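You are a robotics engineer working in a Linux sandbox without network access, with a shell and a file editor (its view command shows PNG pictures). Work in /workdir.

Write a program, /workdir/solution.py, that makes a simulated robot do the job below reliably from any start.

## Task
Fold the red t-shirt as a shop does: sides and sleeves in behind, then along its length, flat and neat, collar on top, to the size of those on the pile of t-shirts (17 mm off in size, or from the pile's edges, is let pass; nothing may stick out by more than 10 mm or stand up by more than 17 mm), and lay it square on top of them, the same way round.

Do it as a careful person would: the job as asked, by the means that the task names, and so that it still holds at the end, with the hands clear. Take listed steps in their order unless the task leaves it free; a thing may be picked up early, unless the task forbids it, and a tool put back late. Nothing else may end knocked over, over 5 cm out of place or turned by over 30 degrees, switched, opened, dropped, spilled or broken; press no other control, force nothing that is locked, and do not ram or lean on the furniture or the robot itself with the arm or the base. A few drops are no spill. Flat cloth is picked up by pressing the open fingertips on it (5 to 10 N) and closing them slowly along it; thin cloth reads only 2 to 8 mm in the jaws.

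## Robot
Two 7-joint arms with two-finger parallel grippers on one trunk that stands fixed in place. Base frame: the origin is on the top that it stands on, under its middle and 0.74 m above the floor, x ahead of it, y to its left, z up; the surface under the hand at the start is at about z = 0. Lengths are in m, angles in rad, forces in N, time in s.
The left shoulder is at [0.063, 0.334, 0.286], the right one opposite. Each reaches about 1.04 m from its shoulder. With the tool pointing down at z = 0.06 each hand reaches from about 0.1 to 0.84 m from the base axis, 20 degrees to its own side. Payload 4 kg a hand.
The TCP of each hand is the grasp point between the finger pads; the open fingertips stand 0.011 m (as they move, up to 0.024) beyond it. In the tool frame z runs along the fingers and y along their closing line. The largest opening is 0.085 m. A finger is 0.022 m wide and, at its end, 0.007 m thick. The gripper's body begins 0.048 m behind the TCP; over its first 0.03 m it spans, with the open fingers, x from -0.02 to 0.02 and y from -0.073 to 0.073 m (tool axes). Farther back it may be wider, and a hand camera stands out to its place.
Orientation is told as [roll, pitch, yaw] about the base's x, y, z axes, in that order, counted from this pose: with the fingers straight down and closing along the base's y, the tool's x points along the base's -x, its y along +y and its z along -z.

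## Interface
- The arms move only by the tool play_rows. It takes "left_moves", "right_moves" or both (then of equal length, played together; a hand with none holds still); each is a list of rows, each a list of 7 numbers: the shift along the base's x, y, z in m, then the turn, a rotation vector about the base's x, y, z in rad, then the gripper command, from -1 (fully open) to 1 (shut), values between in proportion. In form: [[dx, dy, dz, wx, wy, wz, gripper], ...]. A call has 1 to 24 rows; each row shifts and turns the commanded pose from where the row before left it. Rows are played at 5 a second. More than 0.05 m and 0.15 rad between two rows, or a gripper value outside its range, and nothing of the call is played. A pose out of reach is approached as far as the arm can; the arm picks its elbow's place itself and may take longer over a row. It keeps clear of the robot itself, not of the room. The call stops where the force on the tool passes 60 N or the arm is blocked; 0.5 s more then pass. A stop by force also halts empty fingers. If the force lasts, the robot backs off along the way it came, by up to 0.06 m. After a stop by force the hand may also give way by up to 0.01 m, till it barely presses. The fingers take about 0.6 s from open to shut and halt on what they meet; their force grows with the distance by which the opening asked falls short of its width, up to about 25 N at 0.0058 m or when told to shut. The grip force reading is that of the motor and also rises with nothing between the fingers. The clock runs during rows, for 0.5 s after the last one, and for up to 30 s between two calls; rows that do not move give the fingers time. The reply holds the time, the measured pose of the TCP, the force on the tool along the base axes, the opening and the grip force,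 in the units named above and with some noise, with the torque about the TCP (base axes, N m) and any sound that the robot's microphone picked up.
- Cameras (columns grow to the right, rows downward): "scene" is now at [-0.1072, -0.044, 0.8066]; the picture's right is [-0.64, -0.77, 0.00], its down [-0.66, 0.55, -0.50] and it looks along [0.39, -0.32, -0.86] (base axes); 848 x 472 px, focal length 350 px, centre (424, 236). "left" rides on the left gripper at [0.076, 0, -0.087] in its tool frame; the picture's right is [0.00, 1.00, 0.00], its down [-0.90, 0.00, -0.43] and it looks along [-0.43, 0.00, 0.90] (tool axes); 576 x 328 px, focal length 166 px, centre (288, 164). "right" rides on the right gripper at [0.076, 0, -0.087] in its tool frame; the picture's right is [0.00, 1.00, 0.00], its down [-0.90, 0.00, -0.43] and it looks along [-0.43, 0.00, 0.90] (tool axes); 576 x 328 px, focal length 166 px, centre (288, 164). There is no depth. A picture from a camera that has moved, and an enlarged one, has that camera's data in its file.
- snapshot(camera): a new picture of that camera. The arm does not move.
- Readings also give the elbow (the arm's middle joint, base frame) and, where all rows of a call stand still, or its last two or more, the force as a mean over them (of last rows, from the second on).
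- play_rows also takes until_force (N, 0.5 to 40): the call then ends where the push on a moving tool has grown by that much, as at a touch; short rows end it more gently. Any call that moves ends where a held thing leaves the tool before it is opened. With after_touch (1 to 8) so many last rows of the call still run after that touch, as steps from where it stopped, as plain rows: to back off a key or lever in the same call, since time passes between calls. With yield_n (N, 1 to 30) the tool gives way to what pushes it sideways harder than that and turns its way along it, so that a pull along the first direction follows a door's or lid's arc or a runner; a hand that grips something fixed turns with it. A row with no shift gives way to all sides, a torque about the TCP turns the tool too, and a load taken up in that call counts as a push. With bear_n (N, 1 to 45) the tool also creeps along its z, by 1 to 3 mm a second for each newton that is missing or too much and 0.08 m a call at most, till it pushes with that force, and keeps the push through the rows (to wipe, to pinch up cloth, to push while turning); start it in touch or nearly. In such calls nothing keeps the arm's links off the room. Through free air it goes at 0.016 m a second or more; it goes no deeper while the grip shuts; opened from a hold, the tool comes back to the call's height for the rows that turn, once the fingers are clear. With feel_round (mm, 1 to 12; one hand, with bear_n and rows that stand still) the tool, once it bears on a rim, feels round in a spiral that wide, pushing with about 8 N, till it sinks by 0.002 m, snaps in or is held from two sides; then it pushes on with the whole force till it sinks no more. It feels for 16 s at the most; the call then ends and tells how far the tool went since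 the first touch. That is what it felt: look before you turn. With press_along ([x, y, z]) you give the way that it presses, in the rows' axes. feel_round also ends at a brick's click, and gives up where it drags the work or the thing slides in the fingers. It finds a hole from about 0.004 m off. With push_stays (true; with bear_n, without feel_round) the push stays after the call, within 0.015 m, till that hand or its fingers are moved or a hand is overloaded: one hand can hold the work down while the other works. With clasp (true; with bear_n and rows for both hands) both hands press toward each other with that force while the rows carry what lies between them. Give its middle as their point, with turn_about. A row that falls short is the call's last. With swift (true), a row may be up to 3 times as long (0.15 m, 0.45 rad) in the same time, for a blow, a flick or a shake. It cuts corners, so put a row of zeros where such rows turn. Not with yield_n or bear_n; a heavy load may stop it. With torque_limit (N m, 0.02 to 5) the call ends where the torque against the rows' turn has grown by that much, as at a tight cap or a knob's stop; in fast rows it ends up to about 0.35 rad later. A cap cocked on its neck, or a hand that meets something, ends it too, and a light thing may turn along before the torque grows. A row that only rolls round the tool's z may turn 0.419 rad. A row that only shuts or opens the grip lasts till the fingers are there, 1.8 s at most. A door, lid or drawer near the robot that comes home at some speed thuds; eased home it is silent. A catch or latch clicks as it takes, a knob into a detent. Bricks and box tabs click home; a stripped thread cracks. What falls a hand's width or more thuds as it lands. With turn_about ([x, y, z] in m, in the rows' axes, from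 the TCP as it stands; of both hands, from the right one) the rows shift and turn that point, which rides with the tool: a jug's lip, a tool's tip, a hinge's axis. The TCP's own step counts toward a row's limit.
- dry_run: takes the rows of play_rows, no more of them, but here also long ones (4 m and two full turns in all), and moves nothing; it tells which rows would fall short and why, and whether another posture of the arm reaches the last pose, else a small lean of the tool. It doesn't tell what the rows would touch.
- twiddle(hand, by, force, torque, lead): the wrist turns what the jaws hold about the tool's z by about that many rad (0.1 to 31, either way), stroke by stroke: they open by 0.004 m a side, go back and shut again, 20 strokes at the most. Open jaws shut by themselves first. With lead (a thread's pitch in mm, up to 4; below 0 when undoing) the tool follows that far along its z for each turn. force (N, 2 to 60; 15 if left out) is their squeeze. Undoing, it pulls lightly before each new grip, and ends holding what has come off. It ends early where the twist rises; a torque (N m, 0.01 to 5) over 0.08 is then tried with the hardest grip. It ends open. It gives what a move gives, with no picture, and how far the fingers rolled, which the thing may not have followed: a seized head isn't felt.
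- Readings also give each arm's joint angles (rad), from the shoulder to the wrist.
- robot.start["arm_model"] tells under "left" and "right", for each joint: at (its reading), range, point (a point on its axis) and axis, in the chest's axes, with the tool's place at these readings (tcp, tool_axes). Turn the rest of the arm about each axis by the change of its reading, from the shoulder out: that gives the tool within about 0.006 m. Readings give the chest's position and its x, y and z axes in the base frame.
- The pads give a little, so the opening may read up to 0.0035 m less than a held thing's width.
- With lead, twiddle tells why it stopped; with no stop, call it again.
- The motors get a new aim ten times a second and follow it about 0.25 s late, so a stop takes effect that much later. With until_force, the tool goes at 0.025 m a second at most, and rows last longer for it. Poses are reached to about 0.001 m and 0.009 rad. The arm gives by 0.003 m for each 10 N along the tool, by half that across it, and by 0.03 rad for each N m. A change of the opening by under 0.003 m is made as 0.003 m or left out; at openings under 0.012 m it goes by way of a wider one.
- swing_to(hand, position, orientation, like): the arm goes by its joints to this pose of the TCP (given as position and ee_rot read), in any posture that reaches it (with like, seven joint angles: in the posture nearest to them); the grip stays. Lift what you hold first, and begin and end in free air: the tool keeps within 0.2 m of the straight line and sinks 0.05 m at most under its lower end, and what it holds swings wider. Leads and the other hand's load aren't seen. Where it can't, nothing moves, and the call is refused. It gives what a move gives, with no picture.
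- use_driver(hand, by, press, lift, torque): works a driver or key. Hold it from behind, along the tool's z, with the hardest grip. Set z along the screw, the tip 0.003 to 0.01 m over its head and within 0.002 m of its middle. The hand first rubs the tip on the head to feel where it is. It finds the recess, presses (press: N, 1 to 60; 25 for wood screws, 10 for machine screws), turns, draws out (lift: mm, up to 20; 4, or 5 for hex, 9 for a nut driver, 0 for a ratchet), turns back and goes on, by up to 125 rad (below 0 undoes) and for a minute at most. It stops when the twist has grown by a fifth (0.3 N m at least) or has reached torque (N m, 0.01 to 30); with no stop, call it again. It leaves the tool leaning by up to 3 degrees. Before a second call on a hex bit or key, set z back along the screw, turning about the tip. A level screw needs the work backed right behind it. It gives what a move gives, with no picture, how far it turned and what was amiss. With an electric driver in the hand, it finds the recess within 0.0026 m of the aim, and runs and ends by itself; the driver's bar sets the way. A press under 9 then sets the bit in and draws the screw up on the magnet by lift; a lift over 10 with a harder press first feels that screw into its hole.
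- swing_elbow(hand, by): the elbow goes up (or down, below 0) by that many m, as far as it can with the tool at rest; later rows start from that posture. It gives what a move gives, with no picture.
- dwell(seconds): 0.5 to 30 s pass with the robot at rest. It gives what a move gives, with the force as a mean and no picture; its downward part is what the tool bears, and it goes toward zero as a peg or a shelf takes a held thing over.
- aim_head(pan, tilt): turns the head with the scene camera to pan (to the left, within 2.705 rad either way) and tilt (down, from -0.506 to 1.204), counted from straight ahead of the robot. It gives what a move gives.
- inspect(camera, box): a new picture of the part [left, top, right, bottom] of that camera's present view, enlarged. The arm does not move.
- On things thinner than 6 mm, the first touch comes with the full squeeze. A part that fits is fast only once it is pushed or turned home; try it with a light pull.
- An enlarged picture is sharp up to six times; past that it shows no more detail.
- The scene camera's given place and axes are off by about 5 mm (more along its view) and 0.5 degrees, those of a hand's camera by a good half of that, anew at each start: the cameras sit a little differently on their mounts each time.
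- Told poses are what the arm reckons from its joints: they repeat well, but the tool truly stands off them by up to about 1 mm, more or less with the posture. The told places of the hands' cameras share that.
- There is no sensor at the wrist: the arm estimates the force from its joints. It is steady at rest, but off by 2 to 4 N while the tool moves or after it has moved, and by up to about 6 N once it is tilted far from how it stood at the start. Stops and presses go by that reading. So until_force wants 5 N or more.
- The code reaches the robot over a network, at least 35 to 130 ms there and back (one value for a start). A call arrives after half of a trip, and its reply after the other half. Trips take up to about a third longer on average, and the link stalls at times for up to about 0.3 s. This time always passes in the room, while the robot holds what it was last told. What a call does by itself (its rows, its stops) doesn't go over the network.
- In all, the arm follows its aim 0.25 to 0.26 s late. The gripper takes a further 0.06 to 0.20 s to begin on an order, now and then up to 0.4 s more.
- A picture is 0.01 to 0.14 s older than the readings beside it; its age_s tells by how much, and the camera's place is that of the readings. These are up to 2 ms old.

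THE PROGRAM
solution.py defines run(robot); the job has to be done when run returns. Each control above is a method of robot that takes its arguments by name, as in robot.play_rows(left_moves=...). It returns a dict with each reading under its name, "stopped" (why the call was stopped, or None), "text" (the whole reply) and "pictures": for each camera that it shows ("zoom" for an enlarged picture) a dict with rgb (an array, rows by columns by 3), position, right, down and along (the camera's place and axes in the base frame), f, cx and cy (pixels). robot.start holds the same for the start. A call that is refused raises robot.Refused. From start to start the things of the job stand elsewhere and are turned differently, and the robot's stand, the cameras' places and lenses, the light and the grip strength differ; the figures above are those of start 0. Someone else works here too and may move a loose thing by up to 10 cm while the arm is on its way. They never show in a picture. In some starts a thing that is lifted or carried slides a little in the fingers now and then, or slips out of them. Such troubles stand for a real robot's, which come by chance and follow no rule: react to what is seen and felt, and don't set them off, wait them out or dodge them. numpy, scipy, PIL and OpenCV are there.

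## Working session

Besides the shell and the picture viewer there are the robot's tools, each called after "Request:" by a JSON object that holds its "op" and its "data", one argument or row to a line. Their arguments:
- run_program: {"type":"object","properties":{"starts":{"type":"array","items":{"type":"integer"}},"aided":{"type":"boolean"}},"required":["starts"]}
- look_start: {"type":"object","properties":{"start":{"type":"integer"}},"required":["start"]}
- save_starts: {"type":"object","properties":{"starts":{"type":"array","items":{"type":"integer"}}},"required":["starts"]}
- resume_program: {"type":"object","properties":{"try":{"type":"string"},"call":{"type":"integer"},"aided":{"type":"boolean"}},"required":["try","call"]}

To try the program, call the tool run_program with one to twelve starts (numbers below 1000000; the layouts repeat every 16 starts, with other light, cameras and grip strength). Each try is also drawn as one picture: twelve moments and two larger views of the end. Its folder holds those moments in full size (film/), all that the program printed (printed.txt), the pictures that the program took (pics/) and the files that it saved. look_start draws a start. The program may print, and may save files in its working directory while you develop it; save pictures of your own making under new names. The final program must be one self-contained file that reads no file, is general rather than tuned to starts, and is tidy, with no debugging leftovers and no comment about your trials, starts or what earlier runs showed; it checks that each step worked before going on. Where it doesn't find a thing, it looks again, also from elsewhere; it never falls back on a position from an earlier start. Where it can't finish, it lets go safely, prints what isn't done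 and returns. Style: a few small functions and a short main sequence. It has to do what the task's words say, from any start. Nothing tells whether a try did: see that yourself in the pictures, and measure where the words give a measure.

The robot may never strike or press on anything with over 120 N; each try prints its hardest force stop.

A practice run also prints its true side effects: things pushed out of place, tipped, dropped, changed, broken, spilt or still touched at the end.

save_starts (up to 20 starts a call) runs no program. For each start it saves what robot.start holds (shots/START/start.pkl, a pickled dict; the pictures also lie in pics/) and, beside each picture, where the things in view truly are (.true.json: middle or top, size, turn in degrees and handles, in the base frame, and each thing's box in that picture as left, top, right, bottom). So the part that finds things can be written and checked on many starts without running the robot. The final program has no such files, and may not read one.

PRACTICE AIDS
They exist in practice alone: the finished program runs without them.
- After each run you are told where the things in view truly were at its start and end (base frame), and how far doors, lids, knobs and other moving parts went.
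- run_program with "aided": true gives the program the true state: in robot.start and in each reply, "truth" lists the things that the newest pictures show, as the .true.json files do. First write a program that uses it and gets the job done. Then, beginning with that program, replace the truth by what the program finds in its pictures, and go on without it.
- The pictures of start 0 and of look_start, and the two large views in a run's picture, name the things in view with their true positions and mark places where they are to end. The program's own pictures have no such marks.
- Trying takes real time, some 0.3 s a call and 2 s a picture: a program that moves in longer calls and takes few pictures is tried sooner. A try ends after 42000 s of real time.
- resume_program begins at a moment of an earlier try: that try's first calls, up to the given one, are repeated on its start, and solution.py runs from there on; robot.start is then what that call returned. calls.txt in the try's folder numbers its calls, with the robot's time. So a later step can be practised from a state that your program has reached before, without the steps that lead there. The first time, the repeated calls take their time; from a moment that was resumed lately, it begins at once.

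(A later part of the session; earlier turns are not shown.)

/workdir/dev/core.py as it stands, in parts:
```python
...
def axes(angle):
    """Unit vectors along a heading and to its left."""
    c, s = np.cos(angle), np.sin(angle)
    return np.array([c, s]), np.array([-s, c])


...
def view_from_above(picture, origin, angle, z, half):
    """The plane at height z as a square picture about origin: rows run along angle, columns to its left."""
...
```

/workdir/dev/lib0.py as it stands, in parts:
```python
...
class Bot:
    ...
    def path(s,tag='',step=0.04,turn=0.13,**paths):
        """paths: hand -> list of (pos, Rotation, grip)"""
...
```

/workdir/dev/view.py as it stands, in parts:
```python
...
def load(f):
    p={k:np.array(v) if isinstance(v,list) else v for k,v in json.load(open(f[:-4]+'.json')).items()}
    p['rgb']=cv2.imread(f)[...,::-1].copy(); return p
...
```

View /tmp/m.png

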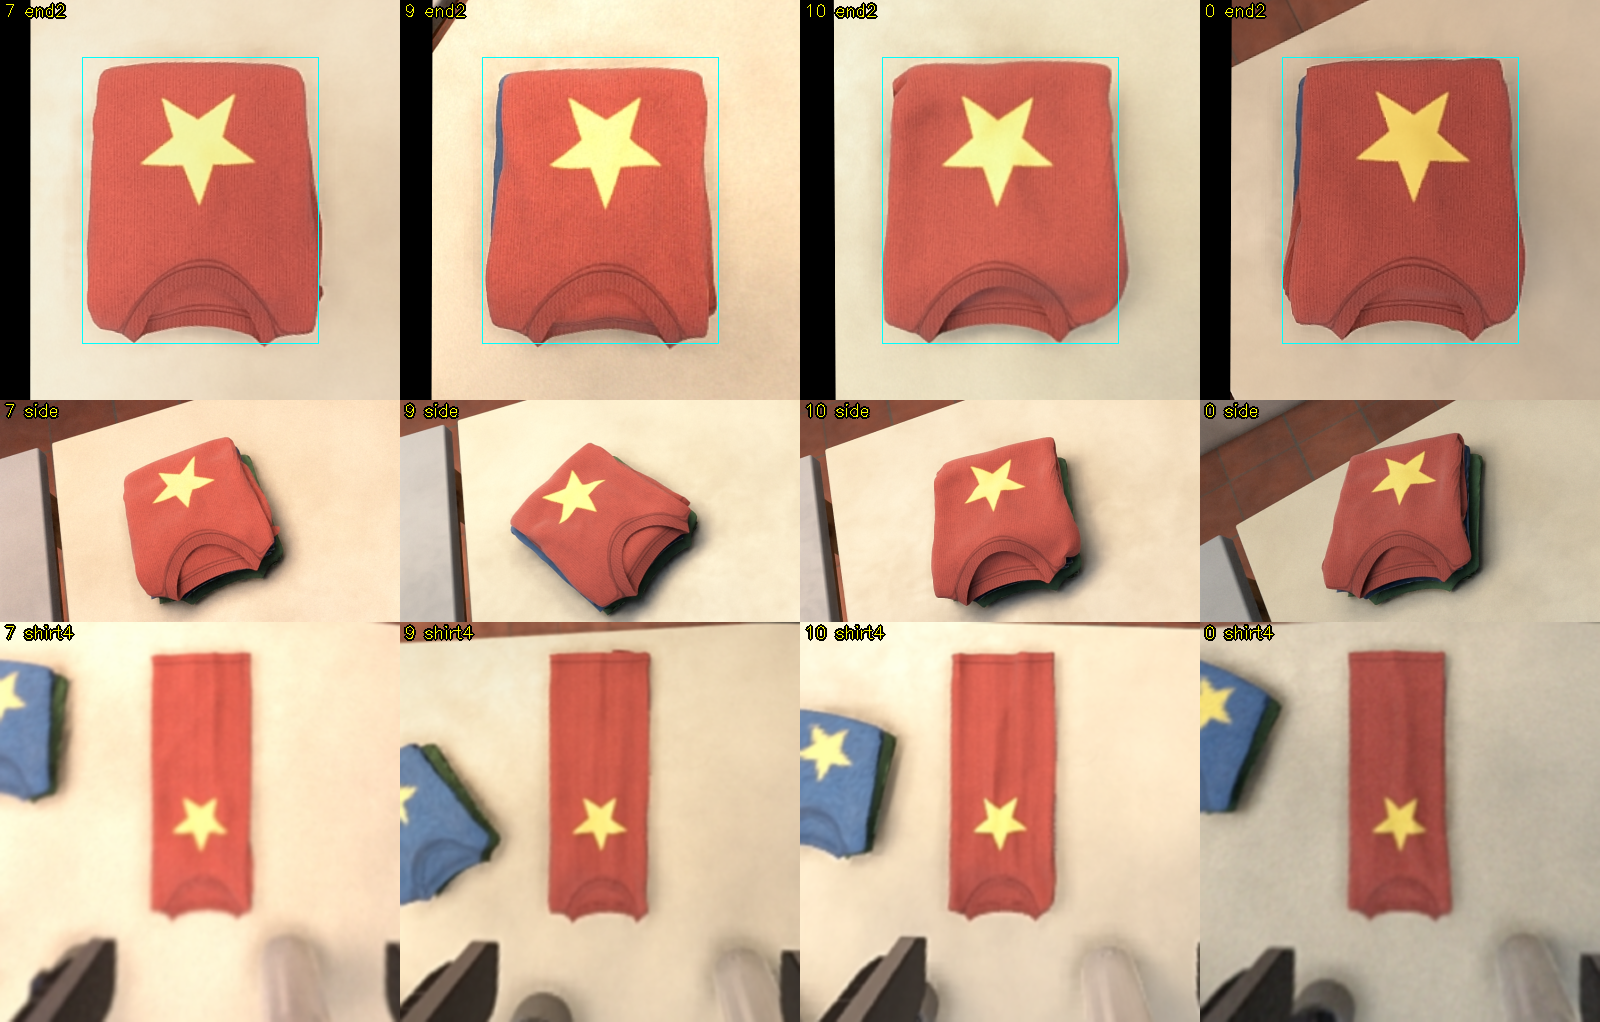

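```bash
cd /workdir; for s in 0 1 2 5 8 9; do echo == $s; grep -hE "^(SHIRT|TRUE|PILE|PINCH)" runs/016_start$s/log.txt | tail -n +3 | sed 's/hemR,hemL,slvL,slvR//; s/, /,/g' | cut -c1-150 | head -11; done
```

```text
== 0
SHIRT [298,-284] -3.2 s [-169,281] L [155,255,167,167,167,165] R [-157,-255,-167,-167,-167,-167]
TRUE  [[433,-171,2],[437,162,2],[91,251,3],[86,-254,3]] neck [-154,-4] top 0.008 open 1.0
PILE [[4,-3],0.7] [465,160] 63.7 size [176,216]
PINCH first_side 8.0s [('l',3.6,25),('r',4.8,4)]
SHIRT [303,-120] -4.2 s [-165,281] L [91,89,89,89,89,89] R [-161,-255,-169,-167,-167,-167]
TRUE  [[432,-168,2],[428,25,2],[89,-63,1],[85,-253,2]] neck [-149,-6] top 0.02 open 0.78
PILE [[4,-3],0.7] [465,160] 63.7 size [176,216]
PINCH second_side 8.2s [('l',4.5,6),('r',4.8,6)]
SHIRT [298,-136] -2.9 s [-161,283] L [87,85,85,85,85,85] R [-85,-79,-77,-75,-75,-75]
TRUE  [[424,5,2],[427,19,2],[87,-69,3],[74,37,5]] neck [-146,-8] top 0.025 open 0.47
PILE [[3,1],0.7] [464,164] 63.7 size [176,218]
== 1
SHIRT [295,-296] 2.4 s [-167,277] L [155,249,165,165,165,165] R [-153,-251,-165,-165,-165,-165]
TRUE  [[436,-163,2],[433,169,2],[87,253,3],[91,-252,2]] neck [-159,-1] top 0.009 open 1.0
PILE [[0,0],0.9] [414,156] 83.9 size [173,214]
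PINCH first_side 8.6s [('l',5.8,5),('r',4.7,29)]
SHIRT [287,-136] 1.9 s [-161,281] L [85,83,83,81,79,77] R [-153,-255,-201,-161,-159,-157]
TRUE  [[437,-151,2],[424,3,4],[80,-36,2],[94,-248,2]] neck [-154,-4] top 0.022 open 0.75
PILE [[-1,0],0.5] [413,156] 83.5 size [174,212]
PINCH second_side 8.0s [('l',4.7,8),('r',4.7,28)]
SHIRT [283,-154] 3.6 s [-161,279] L [85,85,85,83,81,81] R [-97,-91,-93,-93,-91,-89]
TRUE  [[431,-27,2],[423,13,1],[84,-44,1],[82,48,6]] neck [-151,-6] top 0.023 open 0.51
PILE [[-1,-3],0.8] [413,153] 83.8 size [173,214]
== 2
SHIRT [295,-290] 4.8 s [-169,279] L [157,255,167,167,165,165] R [-157,-253,-167,-167,-167,-167]
TRUE  [[434,-165,2],[434,168,2],[88,253,3],[88,-252,3]] neck [-153,-3] top 0.008 open 1.0
PILE [[3,1],1.4] [338,179] 120.4 size [173,212]
PINCH first_side 8.2s [('l',3.5,9),('r',4.6,38)]
SHIRT [280,-127] 4.3 s [-167,281] L [89,87,85,83,81,83] R [-157,-255,-167,-167,-165,-163]
TRUE  [[435,-159,2],[428,7,1],[77,-66,1],[90,-252,3]] neck [-151,-6] top 0.019 open 0.77
PILE [[3,1],1.4] [338,179] 120.4 size [173,212]
PINCH second_side 7.7s [('l',4.6,9),('r',4.6,8)]
SHIRT [278,-145] 5.4 s [-165,281] L [79,79,77,77,75,79] R [-85,-85,-85,-87,-85,-89]
TRUE  [[432,-19,2],[425,4,1],[76,-79,2],[88,34,5]] neck [-147,-6] top 0.025 open 0.47
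PILE [[2,1],1.1] [337,179] 120.1 size [173,214]
== 5
SHIRT [358,-277] -9.5 s [-163,275] L [159,247,165,163,163,163] R [-159,-247,-163,-163,-163,-163]
TRUE  [[435,-163,2],[433,170,2],[86,253,3],[90,-252,3]] neck [-156,0] top 0.011 open 1.0
PILE [[-2,2],0.9] [489,140] 109.9 size [176,218]
PINCH first_side 7.9s [('l',4.8,4),('r',4.8,4)]
SHIRT [383,-121] -9.8 s [-159,275] L [85,85,83,83,81,81] R [-159,-249,-163,-163,-161,-159]
TRUE  [[435,-157,2],[426,7,2],[86,-64,1],[90,-251,2]] neck [-154,0] top 0.019 open 0.76
PILE [[-1,2],1.0] [490,140] 110.0 size [176,218]
PINCH second_side 7.8s [('l',3.6,25),('r',5.7,5)]
SHIRT [378,-133] -8.6 s [-159,277] L [79,81,83,83,85,81] R [-93,-93,-93,-95,-93,-97]
TRUE  [[431,-37,2],[425,19,2],[90,-61,1],[86,53,5]] neck [-152,-5] top 0.023 open 0.51
PILE [[2,0],0.8] [493,138] 109.8 size [176,218]
== 8
SHIRT [322,-196] 39.5 s [-169,277] L [153,251,165,165,165,165] R [-155,-251,-165,-165,-165,-165]
TRUE  [[434,-169,2],[435,165,2],[89,252,3],[87,-252,3]] neck [-158,3] top 0.011 open 1.0
PILE [[1,1],0.8] [180,204] 140.8 size [178,216]
PINCH first_side 7.4s [('l',4.0,8),('r',3.1,33)]
SHIRT [213,-70] 38.4 s [-161,281] L [77,79,81,83,81,79] R [-157,-249,-165,-165,-165,-163]
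TRUE  [[428,-162,2],[426,6,1],[89,-37,1],[82,-247,3]] neck [-148,-1] top 0.023 open 0.75
PILE [[1,1],0.7] [180,204] 140.7 size [178,216]
PINCH second_side 7.9s [('l',4.0,33),('r',4.3,6)]
SHIRT [225,-84] 39.5 s [-161,279] L [85,85,85,85,85,81] R [-101,-101,-101,-103,-101,-103]
TRUE  [[426,-62,2],[429,14,1],[99,-47,1],[79,30,9]] neck [-151,3] top 0.023 open 0.54
PILE [[2,0],1.0] [181,203] 141.0 size [177,218]
== 9
SHIRT [318,-253] -4.1 s [-171,279] L [151,255,167,165,167,165] R [-153,-255,-167,-167,-167,-167]
TRUE  [[436,-164,2],[434,169,2],[87,253,3],[90,-252,3]] neck [-154,-4] top 0.008 open 1.0
PILE [[0,4],0.7] [341,181] 123.7 size [174,216]
PINCH first_side 12.6s [('l',3.5,14),('r',3.9,15)]
SHIRT [329,-90] -4.7 s [-167,281] L [91,89,85,83,83,83] R [-157,-257,-167,-165,-165,-163]
TRUE  [[436,-157,2],[427,8,1],[80,-61,1],[91,-251,3]] neck [-151,-7] top 0.019 open 0.77
PILE [[0,4],0.9] [341,181] 123.9 size [174,216]
PINCH second_side 8.1s [('l',4.3,7),('r',3.1,44)]
SHIRT [322,-109] -3.4 s [-165,281] L [87,85,85,85,85,83] R [-77,-79,-81,-83,-83,-83]
TRUE  [[433,-10,2],[424,22,2],[77,-62,1],[86,40,5]] neck [-147,-13] top 0.025 open 0.47
PILE [[-2,-4],1.1] [339,173] 124.1 size [174,216]
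```

```bash
cd /workdir; grep -A2 -h "play_rows pat" runs/016_start{9,0}/log.txt | cut -c1-170; echo; tail -32 runs/016_start8/log.txt | cut -c1-260; python3 - <<'E'
import pickle,numpy as np,sys,cv2
sys.path.insert(0,'dev')
from core import *
T=[]
for k in (12,7,13,14,15,8):
    s=pickle.load(open(f'shots/{k}/start.pkl','rb')); p=s['pictures']['scene']
    rgb,t=view_from_above(p,np.array([.35,0]),0,0.03,.6); T.append(rgb[::-1,::-1,::-1])
cv2.imwrite('/tmp/m.png',cv2.resize(np.vstack([np.hstack(T[:3]),np.hstack(T[3:])]),None,fx=.75,fy=.75))
E
```

```text
#42 [ 1821s t=101.5] play_rows pat  
     l [376, 281, 85] [-0.98, 0.0, -0.08] F [0.7, -1.4, -0.4] gap 0.0 35.6 q [0.4, 0.3, 0.3, 2.3, -0.3, 0.5, -1.9]
     r [453, 165, 86] [2.17, -0.01, -0.08] F [1.3, -1.5, 1.2] gap 0.0 33.7 q [0.8, 0.9, -0.2, 1.1, 0.1, 1.1, -1.9]
#43 [ 1849s t=104.7] play_rows pat  
     l [374, 282, 110] [-0.97, -0.0, -0.08] F [-0.9, -1.1, 1.0] gap 0.0 35.3 q [0.4, 0.3, 0.4, 2.2, -0.3, 0.6, -2.0]
     r [452, 165, 109] [2.17, 0.01, -0.09] F [-0.5, -1.5, 1.2] gap 0.0 33.8 q [0.8, 0.9, -0.2, 1.0, 0.1, 1.2, -1.9]
--
#42 [ 1609s t=92.8] play_rows pat  
     l [576, 187, 85] [-2.03, -0.0, -0.08] F [-1.6, -0.9, 1.1] gap 0.0 20.3 q [0.6, 0.8, 0.6, 1.4, -0.6, 1.1, -0.9]
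     r [513, 61, 84] [1.11, 0.0, -0.08] F [-1.3, 0.4, -0.3] gap 0.0 17.4 q [0.8, 0.8, 0.1, 1.3, -0.1, 1.0, -2.6]
#43 [ 1649s t=95.3] play_rows pat  
     l [575, 188, 110] [-2.02, 0.0, -0.08] F [0.0, -1.5, 0.4] gap 0.0 20.3 q [0.6, 0.8, 0.6, 1.4, -0.6, 1.1, -0.9]
     r [513, 62, 110] [1.11, 0.0, -0.08] F [-0.8, 0.4, -0.3] gap 0.0 18.2 q [0.8, 0.8, 0.1, 1.3, -0.2, 1.0, -2.6]

     l [268, 134, 270] [-0.68, -0.01, -0.0] F [-1.2, 0.1, 0.9] gap 0.0849 0.1 q [-1.2, -0.7, -1.1, 1.9, -0.6, 1.6, -2.3]
     r [438, -4, 250] [2.46, 0.0, -0.0] F [-0.2, 0.9, 0.0] gap 0.0853 0.0 q [1.0, 0.5, 0.5, 1.3, -0.2, 1.4, -1.2]
#41 [ 1607s t=0.0] snapshot stereo<_run_code left 
#42 [ 1608s t=0.0] inspect zoom_at<stereo left 
#43 [ 1615s t=100.5] play_rows pat  
     l [183, 317, 85] [-0.68, -0.43, 0.0] F [-0.7, -0.1, 1.6] gap 0.0 27.2 q [-2.8, -0.5, -2.0, 2.5, -0.6, 1.0, -1.1]
     r [292, 228, 85] [2.46, -0.0, -0.08] F [-1.0, 1.5, 0.4] gap 0.0 26.8 q [1.3, 0.9, 0.4, 1.2, -0.4, 1.1, -1.6]
#44 [ 1653s t=103.1] play_rows pat  
     l [184, 317, 110] [-0.68, -0.36, 0.01] F [-0.7, -0.1, 0.5] gap 0.0 26.7 q [-2.5, -0.5, -1.7, 2.5, -0.5, 1.1, -1.2]
     r [291, 229, 110] [2.46, -0.0, -0.08] F [0.1, 1.0, 0.3] gap 0.0 26.2 q [1.3, 0.8, 0.4, 1.2, -0.4, 1.2, -1.6]
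#45 [ 1661s t=108.0] play_rows look_at_packet  
     l [222, 180, 260] [-0.69, -0.03, -0.01] F [-1.7, 1.2, 1.1] gap 0.0853 0.0 q [-2.4, 0.2, -3.0, 2.1, -0.0, 1.2, -3.1]
     r [437, -5, 250] [2.46, 0.01, -0.0] F [-0.6, 0.4, -0.2] gap 0.0849 0.1 q [1.0, 0.5, 0.5, 1.3, -0.2, 1.4, -1.2]
     ! left hand out of reach, approached as far as the arm can: row 9 (row 9: joint 3, 7 at its end (1 is at the shoulder); short by 0.017 m and 0.035 rad)
Traceback (most recent call last):
  File "solution.py", line 528, in run
    arms,shirt,pile=_run(spy); LASTPILE[0]=pile
                    ~~~~^^^^^
  File "solution.py", line 424, in run
    look_at_packet(arms, pile)
    ~~~~~~~~~~~~~~^^^^^^^^^^^^
  File "solution.py", line 352, in look_at_packet
    arms.follow([{h: arms.leaned(h, pose(arms.at(h), 0.16, arms.at(h)[3], OPEN, 0, -0.2)) for h in HANDS},
    ~~~~~~~~~~~^^^^^^^^^^^^^^^^^^^^^^^^^^^^^^^^^^^^^^^^^^^^^^^^^^^^^^^^^^^^^^^^^^^^^^^^^^^^^^^^^^^^^^^^^^^
  File "solution.py", line 90, in follow
    raise Failed("a move fell short")
<run_path>.Failed: a move fell short
[ WARN:0@1.015] global loadsave.cpp:1063 imwrite_ Unsupported depth image for selected encoder is fallbacked to CV_8U.
```

View /tmp/m.png

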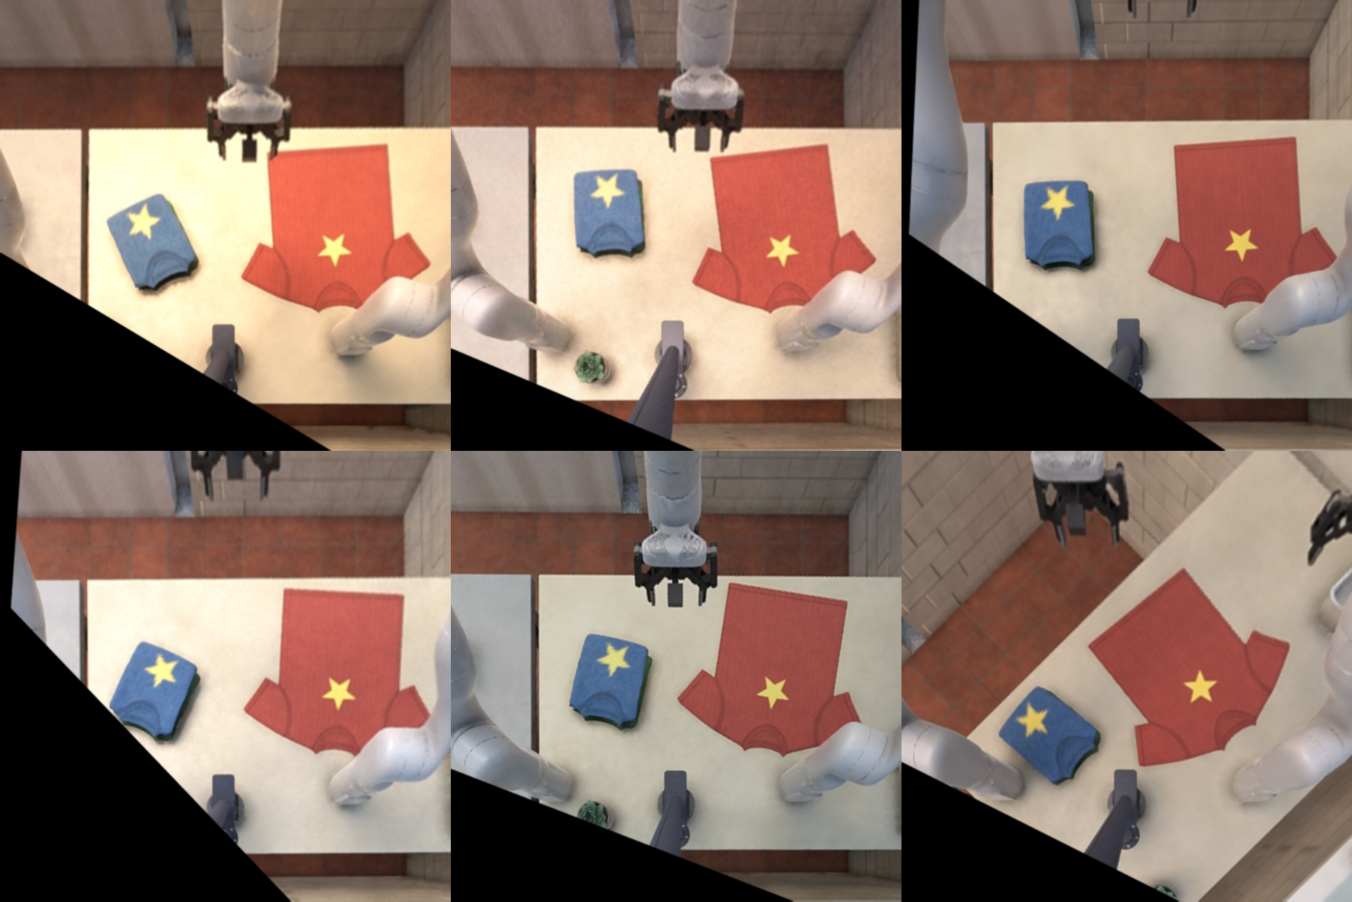

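Request:
{"op": "save_starts", "data": {
  "starts": [116,117,118,119,120,121,122,123,124,125,126,127,128,129,130,131,132,133,134,135]
}}

```text
shots/116: start.pkl, pics/000_scene.true.json, pics/000_right.true.json, pics/000_left.true.json
shots/117: start.pkl, pics/000_scene.true.json, pics/000_right.true.json, pics/000_left.true.json
shots/118: start.pkl, pics/000_scene.true.json, pics/000_right.true.json, pics/000_left.true.json
shots/119: start.pkl, pics/000_scene.true.json, pics/000_right.true.json, pics/000_left.true.json
shots/120: start.pkl, pics/000_scene.true.json, pics/000_right.true.json, pics/000_left.true.json
shots/121: start.pkl, pics/000_scene.true.json, pics/000_right.true.json, pics/000_left.true.json
shots/122: start.pkl, pics/000_scene.true.json, pics/000_right.true.json, pics/000_left.true.json
shots/123: start.pkl, pics/000_scene.true.json, pics/000_right.true.json, pics/000_left.true.json
shots/124: start.pkl, pics/000_scene.true.json, pics/000_right.true.json, pics/000_left.true.json
shots/125: start.pkl, pics/000_scene.true.json, pics/000_right.true.json, pics/000_left.true.json
shots/126: start.pkl, pics/000_scene.true.json, pics/000_right.true.json, pics/000_left.true.json
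shots/127: start.pkl, pics/000_scene.true.json, pics/000_right.true.json, pics/000_left.true.json
shots/128: start.pkl, pics/000_scene.true.json, pics/000_right.true.json, pics/000_left.true.json
shots/129: start.pkl, pics/000_scene.true.json, pics/000_right.true.json, pics/000_left.true.json
shots/130: start.pkl, pics/000_scene.true.json, pics/000_right.true.json, pics/000_left.true.json
shots/131: start.pkl, pics/000_scene.true.json, pics/000_right.true.json, pics/000_left.true.json
shots/132: start.pkl, pics/000_scene.true.json, pics/000_right.true.json, pics/000_left.true.json
shots/133: start.pkl, pics/000_scene.true.json, pics/000_right.true.json, pics/000_left.true.json
shots/134: start.pkl, pics/000_scene.true.json, pics/000_right.true.json, pics/000_left.true.json
shots/135: start.pkl, pics/000_scene.true.json, pics/000_right.true.json, pics/000_left.true.json
```

Request:
{"op": "save_starts", "data": {
  "starts": [136,137,138,139,140,141,142,143,144,145,146,147,148,149,150,151,152,168,184,200]
}}

```text
shots/136: start.pkl, pics/000_scene.true.json, pics/000_right.true.json, pics/000_left.true.json
shots/137: start.pkl, pics/000_scene.true.json, pics/000_right.true.json, pics/000_left.true.json
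shots/138: start.pkl, pics/000_scene.true.json, pics/000_right.true.json, pics/000_left.true.json
shots/139: start.pkl, pics/000_scene.true.json, pics/000_right.true.json, pics/000_left.true.json
shots/140: start.pkl, pics/000_scene.true.json, pics/000_right.true.json, pics/000_left.true.json
shots/141: start.pkl, pics/000_scene.true.json, pics/000_right.true.json, pics/000_left.true.json
shots/142: start.pkl, pics/000_scene.true.json, pics/000_right.true.json, pics/000_left.true.json
shots/143: start.pkl, pics/000_scene.true.json, pics/000_right.true.json, pics/000_left.true.json
shots/144: start.pkl, pics/000_scene.true.json, pics/000_right.true.json, pics/000_left.true.json
shots/145: start.pkl, pics/000_scene.true.json, pics/000_right.true.json, pics/000_left.true.json
shots/146: start.pkl, pics/000_scene.true.json, pics/000_right.true.json, pics/000_left.true.json
shots/147: start.pkl, pics/000_scene.true.json, pics/000_right.true.json, pics/000_left.true.json
shots/148: start.pkl, pics/000_scene.true.json, pics/000_right.true.json, pics/000_left.true.json
shots/149: start.pkl, pics/000_scene.true.json, pics/000_right.true.json, pics/000_left.true.json
shots/150: start.pkl, pics/000_scene.true.json, pics/000_right.true.json, pics/000_left.true.json
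shots/151: start.pkl, pics/000_scene.true.json, pics/000_right.true.json, pics/000_left.true.json
shots/152: start.pkl, pics/000_scene.true.json, pics/000_right.true.json, pics/000_left.true.json
shots/168: start.pkl, pics/000_scene.true.json, pics/000_right.true.json, pics/000_left.true.json
shots/184: start.pkl, pics/000_scene.true.json, pics/000_right.true.json, pics/000_left.true.json
shots/200: start.pkl, pics/000_scene.true.json, pics/000_right.true.json, pics/000_left.true.json
```

```bash
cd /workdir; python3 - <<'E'
import pickle,numpy as np,sys,cv2,glob,json,os
sys.path.insert(0,'dev')
from core import *
T=[]
ks=sorted(int(os.path.basename(d)) for d in glob.glob('shots/*'))
for k in ks:
    s=pickle.load(open(f'shots/{k}/start.pkl','rb')); p=s['pictures']['scene']
    th={t['name']:t for t in json.load(open(f'shots/{k}/pics/000_scene.true.json'))['things']}
    r=th['red t-shirt']; b=[t for n,t in th.items() if 'folded' in n]
    if k>=116 and (k%16 in(4,5,8)): print(k,k%16,r['centre'],[(t['name'][7:],t['centre'],t['size'],t['yaw']) for t in b],[n for n in th if 'shirt' not in n], np.round(s['left_position'],2))
    if k>=116:
        rgb,t=view_from_above(p,np.array([.35,0]),0,0.03,.6); T.append(cv2.resize(np.clip(rgb[::-1,::-1,::-1],0,255).astype('u1'),(200,200),interpolation=cv2.INTER_AREA))
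cv2.imwrite('/tmp/m.png',np.vstack([np.hstack(T[i:i+8]) for i in range(0,40,8)]))
E
```

```text
116 4 [0.345, -0.322, 0.002] [('blue t-shirt', [0.427, 0.151, 0.031], [0.189, 0.229, 0.021], 105.0), ('green t-shirt', [0.418, 0.138, 0.01], [0.189, 0.229, 0.021], 102.0)] [] [ 0.45 -0.08  0.34]
117 5 [0.404, -0.284, 0.002] [('blue t-shirt', [0.491, 0.138, 0.031], [0.189, 0.229, 0.021], 109.0), ('green t-shirt', [0.482, 0.128, 0.01], [0.189, 0.229, 0.021], 107.0)] [] [ 0.37 -0.04  0.24]
120 8 [0.355, -0.166, 0.002] [('blue t-shirt', [0.179, 0.203, 0.031], [0.189, 0.229, 0.021], 140.0), ('green t-shirt', [0.176, 0.189, 0.01], [0.189, 0.229, 0.021], 138.0)] ['white wash basket'] [ 0.38 -0.01  0.28]
132 4 [0.345, -0.322, 0.002] [('blue t-shirt', [0.427, 0.151, 0.031], [0.189, 0.229, 0.021], 105.0), ('green t-shirt', [0.417, 0.138, 0.01], [0.189, 0.229, 0.021], 102.0)] [] [ 0.54 -0.04  0.32]
133 5 [0.404, -0.284, 0.002] [('blue t-shirt', [0.491, 0.138, 0.031], [0.189, 0.229, 0.021], 109.0), ('green t-shirt', [0.482, 0.128, 0.01], [0.189, 0.229, 0.021], 107.0)] [] [ 0.37 -0.05  0.24]
136 8 [0.355, -0.166, 0.002] [] ['white wash basket'] [0.54 0.06 0.32]
148 4 [0.345, -0.322, 0.002] [('blue t-shirt', [0.427, 0.151, 0.031], [0.189, 0.229, 0.021], 105.0), ('green t-shirt', [0.417, 0.138, 0.01], [0.189, 0.229, 0.021], 102.0)] [] [ 0.37 -0.04  0.24]
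149 5 [0.404, -0.284, 0.002] [('blue t-shirt', [0.491, 0.138, 0.031], [0.189, 0.229, 0.021], 109.0), ('green t-shirt', [0.482, 0.128, 0.01], [0.189, 0.229, 0.021], 107.0)] ['white wash basket'] [ 0.38 -0.03  0.27]
152 8 [0.355, -0.166, 0.002] [('blue t-shirt', [0.179, 0.203, 0.031], [0.189, 0.229, 0.021], 140.0), ('green t-shirt', [0.176, 0.189, 0.01], [0.189, 0.229, 0.021], 138.0)] ['white wash basket'] [0.38 0.01 0.24]
168 8 [0.355, -0.166, 0.002] [] ['white wash basket'] [0.54 0.06 0.29]
184 8 [0.355, -0.166, 0.002] [] ['white wash basket'] [ 0.54 -0.    0.32]
200 8 [0.355, -0.166, 0.002] [] ['white wash basket'] [0.54 0.01 0.28]
```

View /tmp/m.png

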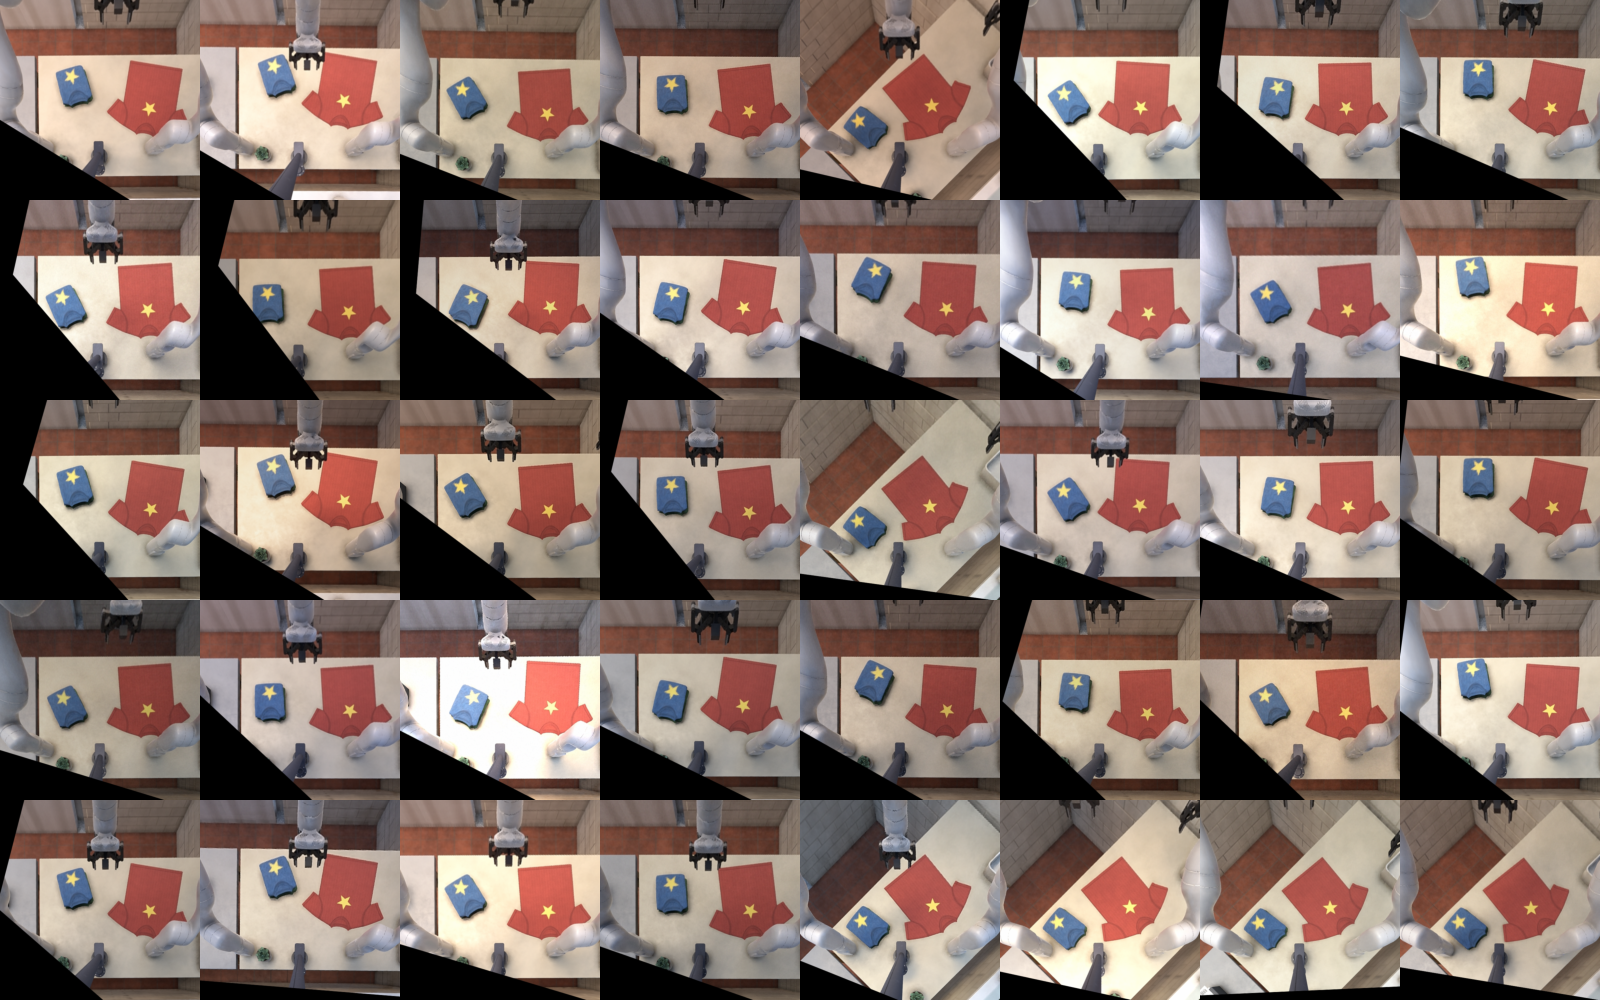

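```bash
cd /workdir; cp dev/core.py dev/core_016.py; cp dev/hooks.py dev/hooks_016.py; python3 - <<'E'
import pickle,numpy as np,sys,cv2,glob,json,os
sys.path.insert(0,'dev')
from core import *
ks=sorted(int(os.path.basename(d)) for d in glob.glob('shots/*'))
def bal(rgb):
    b=rgb.sum(-1); return rgb/np.median(rgb[b>np.percentile(b,75)],axis=0)
red=lambda c:(c[...,0]-2*c[...,1]+c[...,2])/(c.max(-1)+.08)
blue=lambda c:np.minimum(c[...,2]-c[...,0],3*(c[...,2]-c[...,1]))/(c.max(-1)+.08)
yel=lambda c:(np.minimum(c[...,0],c[...,1])-c[...,2])/(c.max(-1)+.08)
out=[]
for k in ks:
    s=pickle.load(open(f'shots/{k}/start.pkl','rb'))
    th={t['name']:t for t in json.load(open(f'shots/{k%16}/pics/000_scene.true.json'))['things']}
    r=th['red t-shirt']; b=th['folded blue t-shirt']
    for cam in('scene','right'):
        p=s['pictures'][cam]
        o=np.array(r['own_corners']); hem=(o[0]+o[1])[:2]/2; neck=np.array(r['neck'][:2]); ang=np.arctan2(*(hem-neck)[::-1]); u,n=axes(ang)
        rgb,t=view_from_above(p,np.array([.35,-.05]),0,0.01,.55); c=bal(rgb)
        xy=np.array([.35,-.05])+np.dstack(np.meshgrid(t,t,indexing='ij'))
        S,T=(xy-neck)@u,(xy-neck)@n; ok=rgb.sum(-1)>30
        sh=(S>.24)&(S<.4)&(abs(T)<.1)&ok; st=(np.hypot(S-.155,T)<.012)&ok
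        if sh.sum()<3000: continue
        X=xy[...,0] if k%16!=8 else xy@axes(np.radians(47))[0]
        R=red(c); notsh=~((S>-.04)&(S<.47)&(abs(T)<.29))&ok
        Rs=cv2.GaussianBlur(R,(0,0),2)
        row=[k,cam=='right',np.median(R[sh]),np.percentile(Rs[notsh],99.5)/np.median(R[sh]),np.median(yel(c)[st]) if st.any() else np.nan]
        if cam=='scene':
            pu=axes(np.radians(b['yaw']-90))[0]; pc=np.array(b['centre'][:2]); pm=(np.linalg.norm(xy-pc+.02*pu,axis=-1)<.03); B=blue(c)
            far=(np.linalg.norm(xy-pc,axis=-1)>.2)&ok&(np.linalg.norm(xy-pc,axis=-1)<.26)
            row+=[np.median(B[pm]),np.percentile(B[far],99)/np.median(B[pm]),np.percentile(yel(c)[np.linalg.norm(xy-pc-.06*pu,axis=-1)<.04],90)]
        else: row+=[np.nan]*3
        out.append(row)
A=np.array(out,float); np.set_printoptions(precision=2,suppress=True,linewidth=150)
for cam in(0,1):
    a=A[A[:,1]==cam]; print(len(a),'red, other/red, star, blue, other/blue, pilestar'); print(np.nanpercentile(a[:,2:],[0,10,50,90,100],axis=0))
print(A[np.argsort(-A[:,3])[:6]])
E
```

```text
56 red, other/red, star, blue, other/blue, pilestar
[[0.41 0.55 0.22 0.34 0.01 0.11]
 [0.44 0.56 0.3  0.45 0.15 0.16]
 [0.45 0.57 0.39 0.49 0.24 0.3 ]
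 [0.46 0.61 0.41 0.51 0.4  0.38]
 [0.48 0.65 0.42 0.52 0.52 0.4 ]]
56 red, other/red, star, blue, other/blue, pilestar
[[ -0.04 -23.67  -0.24    nan    nan    nan]
 [  0.09  -1.51  -0.04    nan    nan    nan]
 [  0.32   0.27   0.28    nan    nan    nan]
 [  0.46   0.58   0.41    nan    nan    nan]
 [  0.49   4.67   0.43    nan    nan    nan]]
[[ 12.     1.    -0.04   4.67  -0.24    nan    nan    nan]
 [ 12.     0.     0.48   0.65   0.23   0.38   0.22   0.14]
 [  5.     0.     0.44   0.64   0.36   0.45   0.15   0.19]
 [126.     1.     0.45   0.64   0.25    nan    nan    nan]
 [142.     0.     0.41   0.63   0.22   0.34   0.01   0.15]
 [126.     0.     0.45   0.62   0.29   0.47   0.2    0.2 ]]
numpy/lib/_nanfunctions_impl.py:1617: RuntimeWarning: All-NaN slice encountered
  return fnb._ureduce(a,
```

```bash
cd /workdir; python3 dev/stereo.py /tmp/m.png 6 runs/016_start{0,1,2,3,6,7,9,10,11,5}/stereo2.pkl 2>&1 | tail -12; grep -A2 -h "play_rows bear" runs/016_start{9,0}/log.txt | cut -c1-100
```

```text
runs/016_start0/stereo2.pkl [61. 71. 78. 81.] ncc 0.69
runs/016_start1/stereo2.pkl [58. 68. 72. 75.] ncc 0.69
runs/016_start2/stereo2.pkl [60. 67. 74. 80.] ncc 0.60
runs/016_start3/stereo2.pkl [58. 66. 78. 93.] ncc 0.59
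runs/016_start6/stereo2.pkl [63. 75. 81. 94.] ncc 0.50
runs/016_start7/stereo2.pkl [59. 68. 75. 78.] ncc 0.59
runs/016_start9/stereo2.pkl [64. 72. 78. 80.] ncc 0.59
runs/016_start10/stereo2.pkl [61. 68. 74. 78.] ncc 0.66
runs/016_start11/stereo2.pkl [54. 74. 86. 90.] ncc 0.64
runs/016_start5/stereo2.pkl [59. 69. 73. 77.] ncc 0.63
#6 [  353s t=23.1] play_rows bear<pinch  
     l [581, -198, 3] [3.06, 0.01, 0.09] F [-0.3, -1.5, 9.7] gap 0.0035 14.4 q [0.9, 1.3, 0.4, 0.4, 
     r [210, -163, 3] [3.07, -0.0, -0.14] F [2.8, -0.2, 10.4] gap 0.0039 14.9 q [0.5, 0.6, -0.2, 2.5
--
#14 [  750s t=47.1] play_rows bear<pinch  
     l [582, -198, 3] [3.06, 0.01, 0.1] F [-0.8, 0.4, 10.2] gap 0.0043 7.1 q [0.9, 1.3, 0.3, 0.5, -0
     r [212, -165, 3] [3.06, -0.0, -0.14] F [1.8, -0.6, 10.2] gap 0.0031 43.6 q [0.6, 0.6, -0.2, 2.5
--
#23 [ 1356s t=74.3] play_rows bear<pinch  
     l [387, -65, 5] [-1.63, 0.0, -0.09] F [-0.8, 0.9, 11.0] gap 0.009 22.0 q [1.2, 0.8, 0.6, 1.7, -
     r [382, -159, 4] [1.51, -0.01, -0.09] F [0.3, -1.7, 10.0] gap 0.007 21.9 q [0.4, 0.6, -0.0, 2.2
--
#6 [  215s t=17.9] play_rows bear<pinch  
     l [562, -222, 3] [3.09, 0.01, 0.12] F [-1.0, 2.1, 10.0] gap 0.0036 24.8 q [0.9, 1.3, 0.4, 0.5, 
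     r [190, -195, 5] [3.09, 0.0, -0.28] F [-1.0, 1.1, 10.3] gap 0.0048 4.5 q [0.4, 0.6, -0.2, 2.5, 
--
#14 [  594s t=40.0] play_rows bear<pinch  
     l [558, -220, 3] [3.06, 0.01, 0.1] F [-1.0, 0.3, 10.0] gap 0.0045 5.8 q [0.9, 1.3, 0.4, 0.5, -0
     r [188, -200, 5] [3.06, -0.0, -0.3] F [-0.9, 1.5, 10.0] gap 0.0048 6.1 q [0.4, 0.6, -0.1, 2.5, 
--
#23 [ 1114s t=67.2] play_rows bear<pinch  
     l [369, -92, 5] [-1.62, 0.0, -0.09] F [-1.6, -1.2, 9.5] gap 0.0081 8.9 q [1.2, 0.8, 0.5, 1.7, -
     r [363, -181, 5] [1.52, 0.0, -0.08] F [-3.3, 1.4, 10.2] gap 0.0087 25.2 q [0.3, 0.6, -0.1, 2.3,
```

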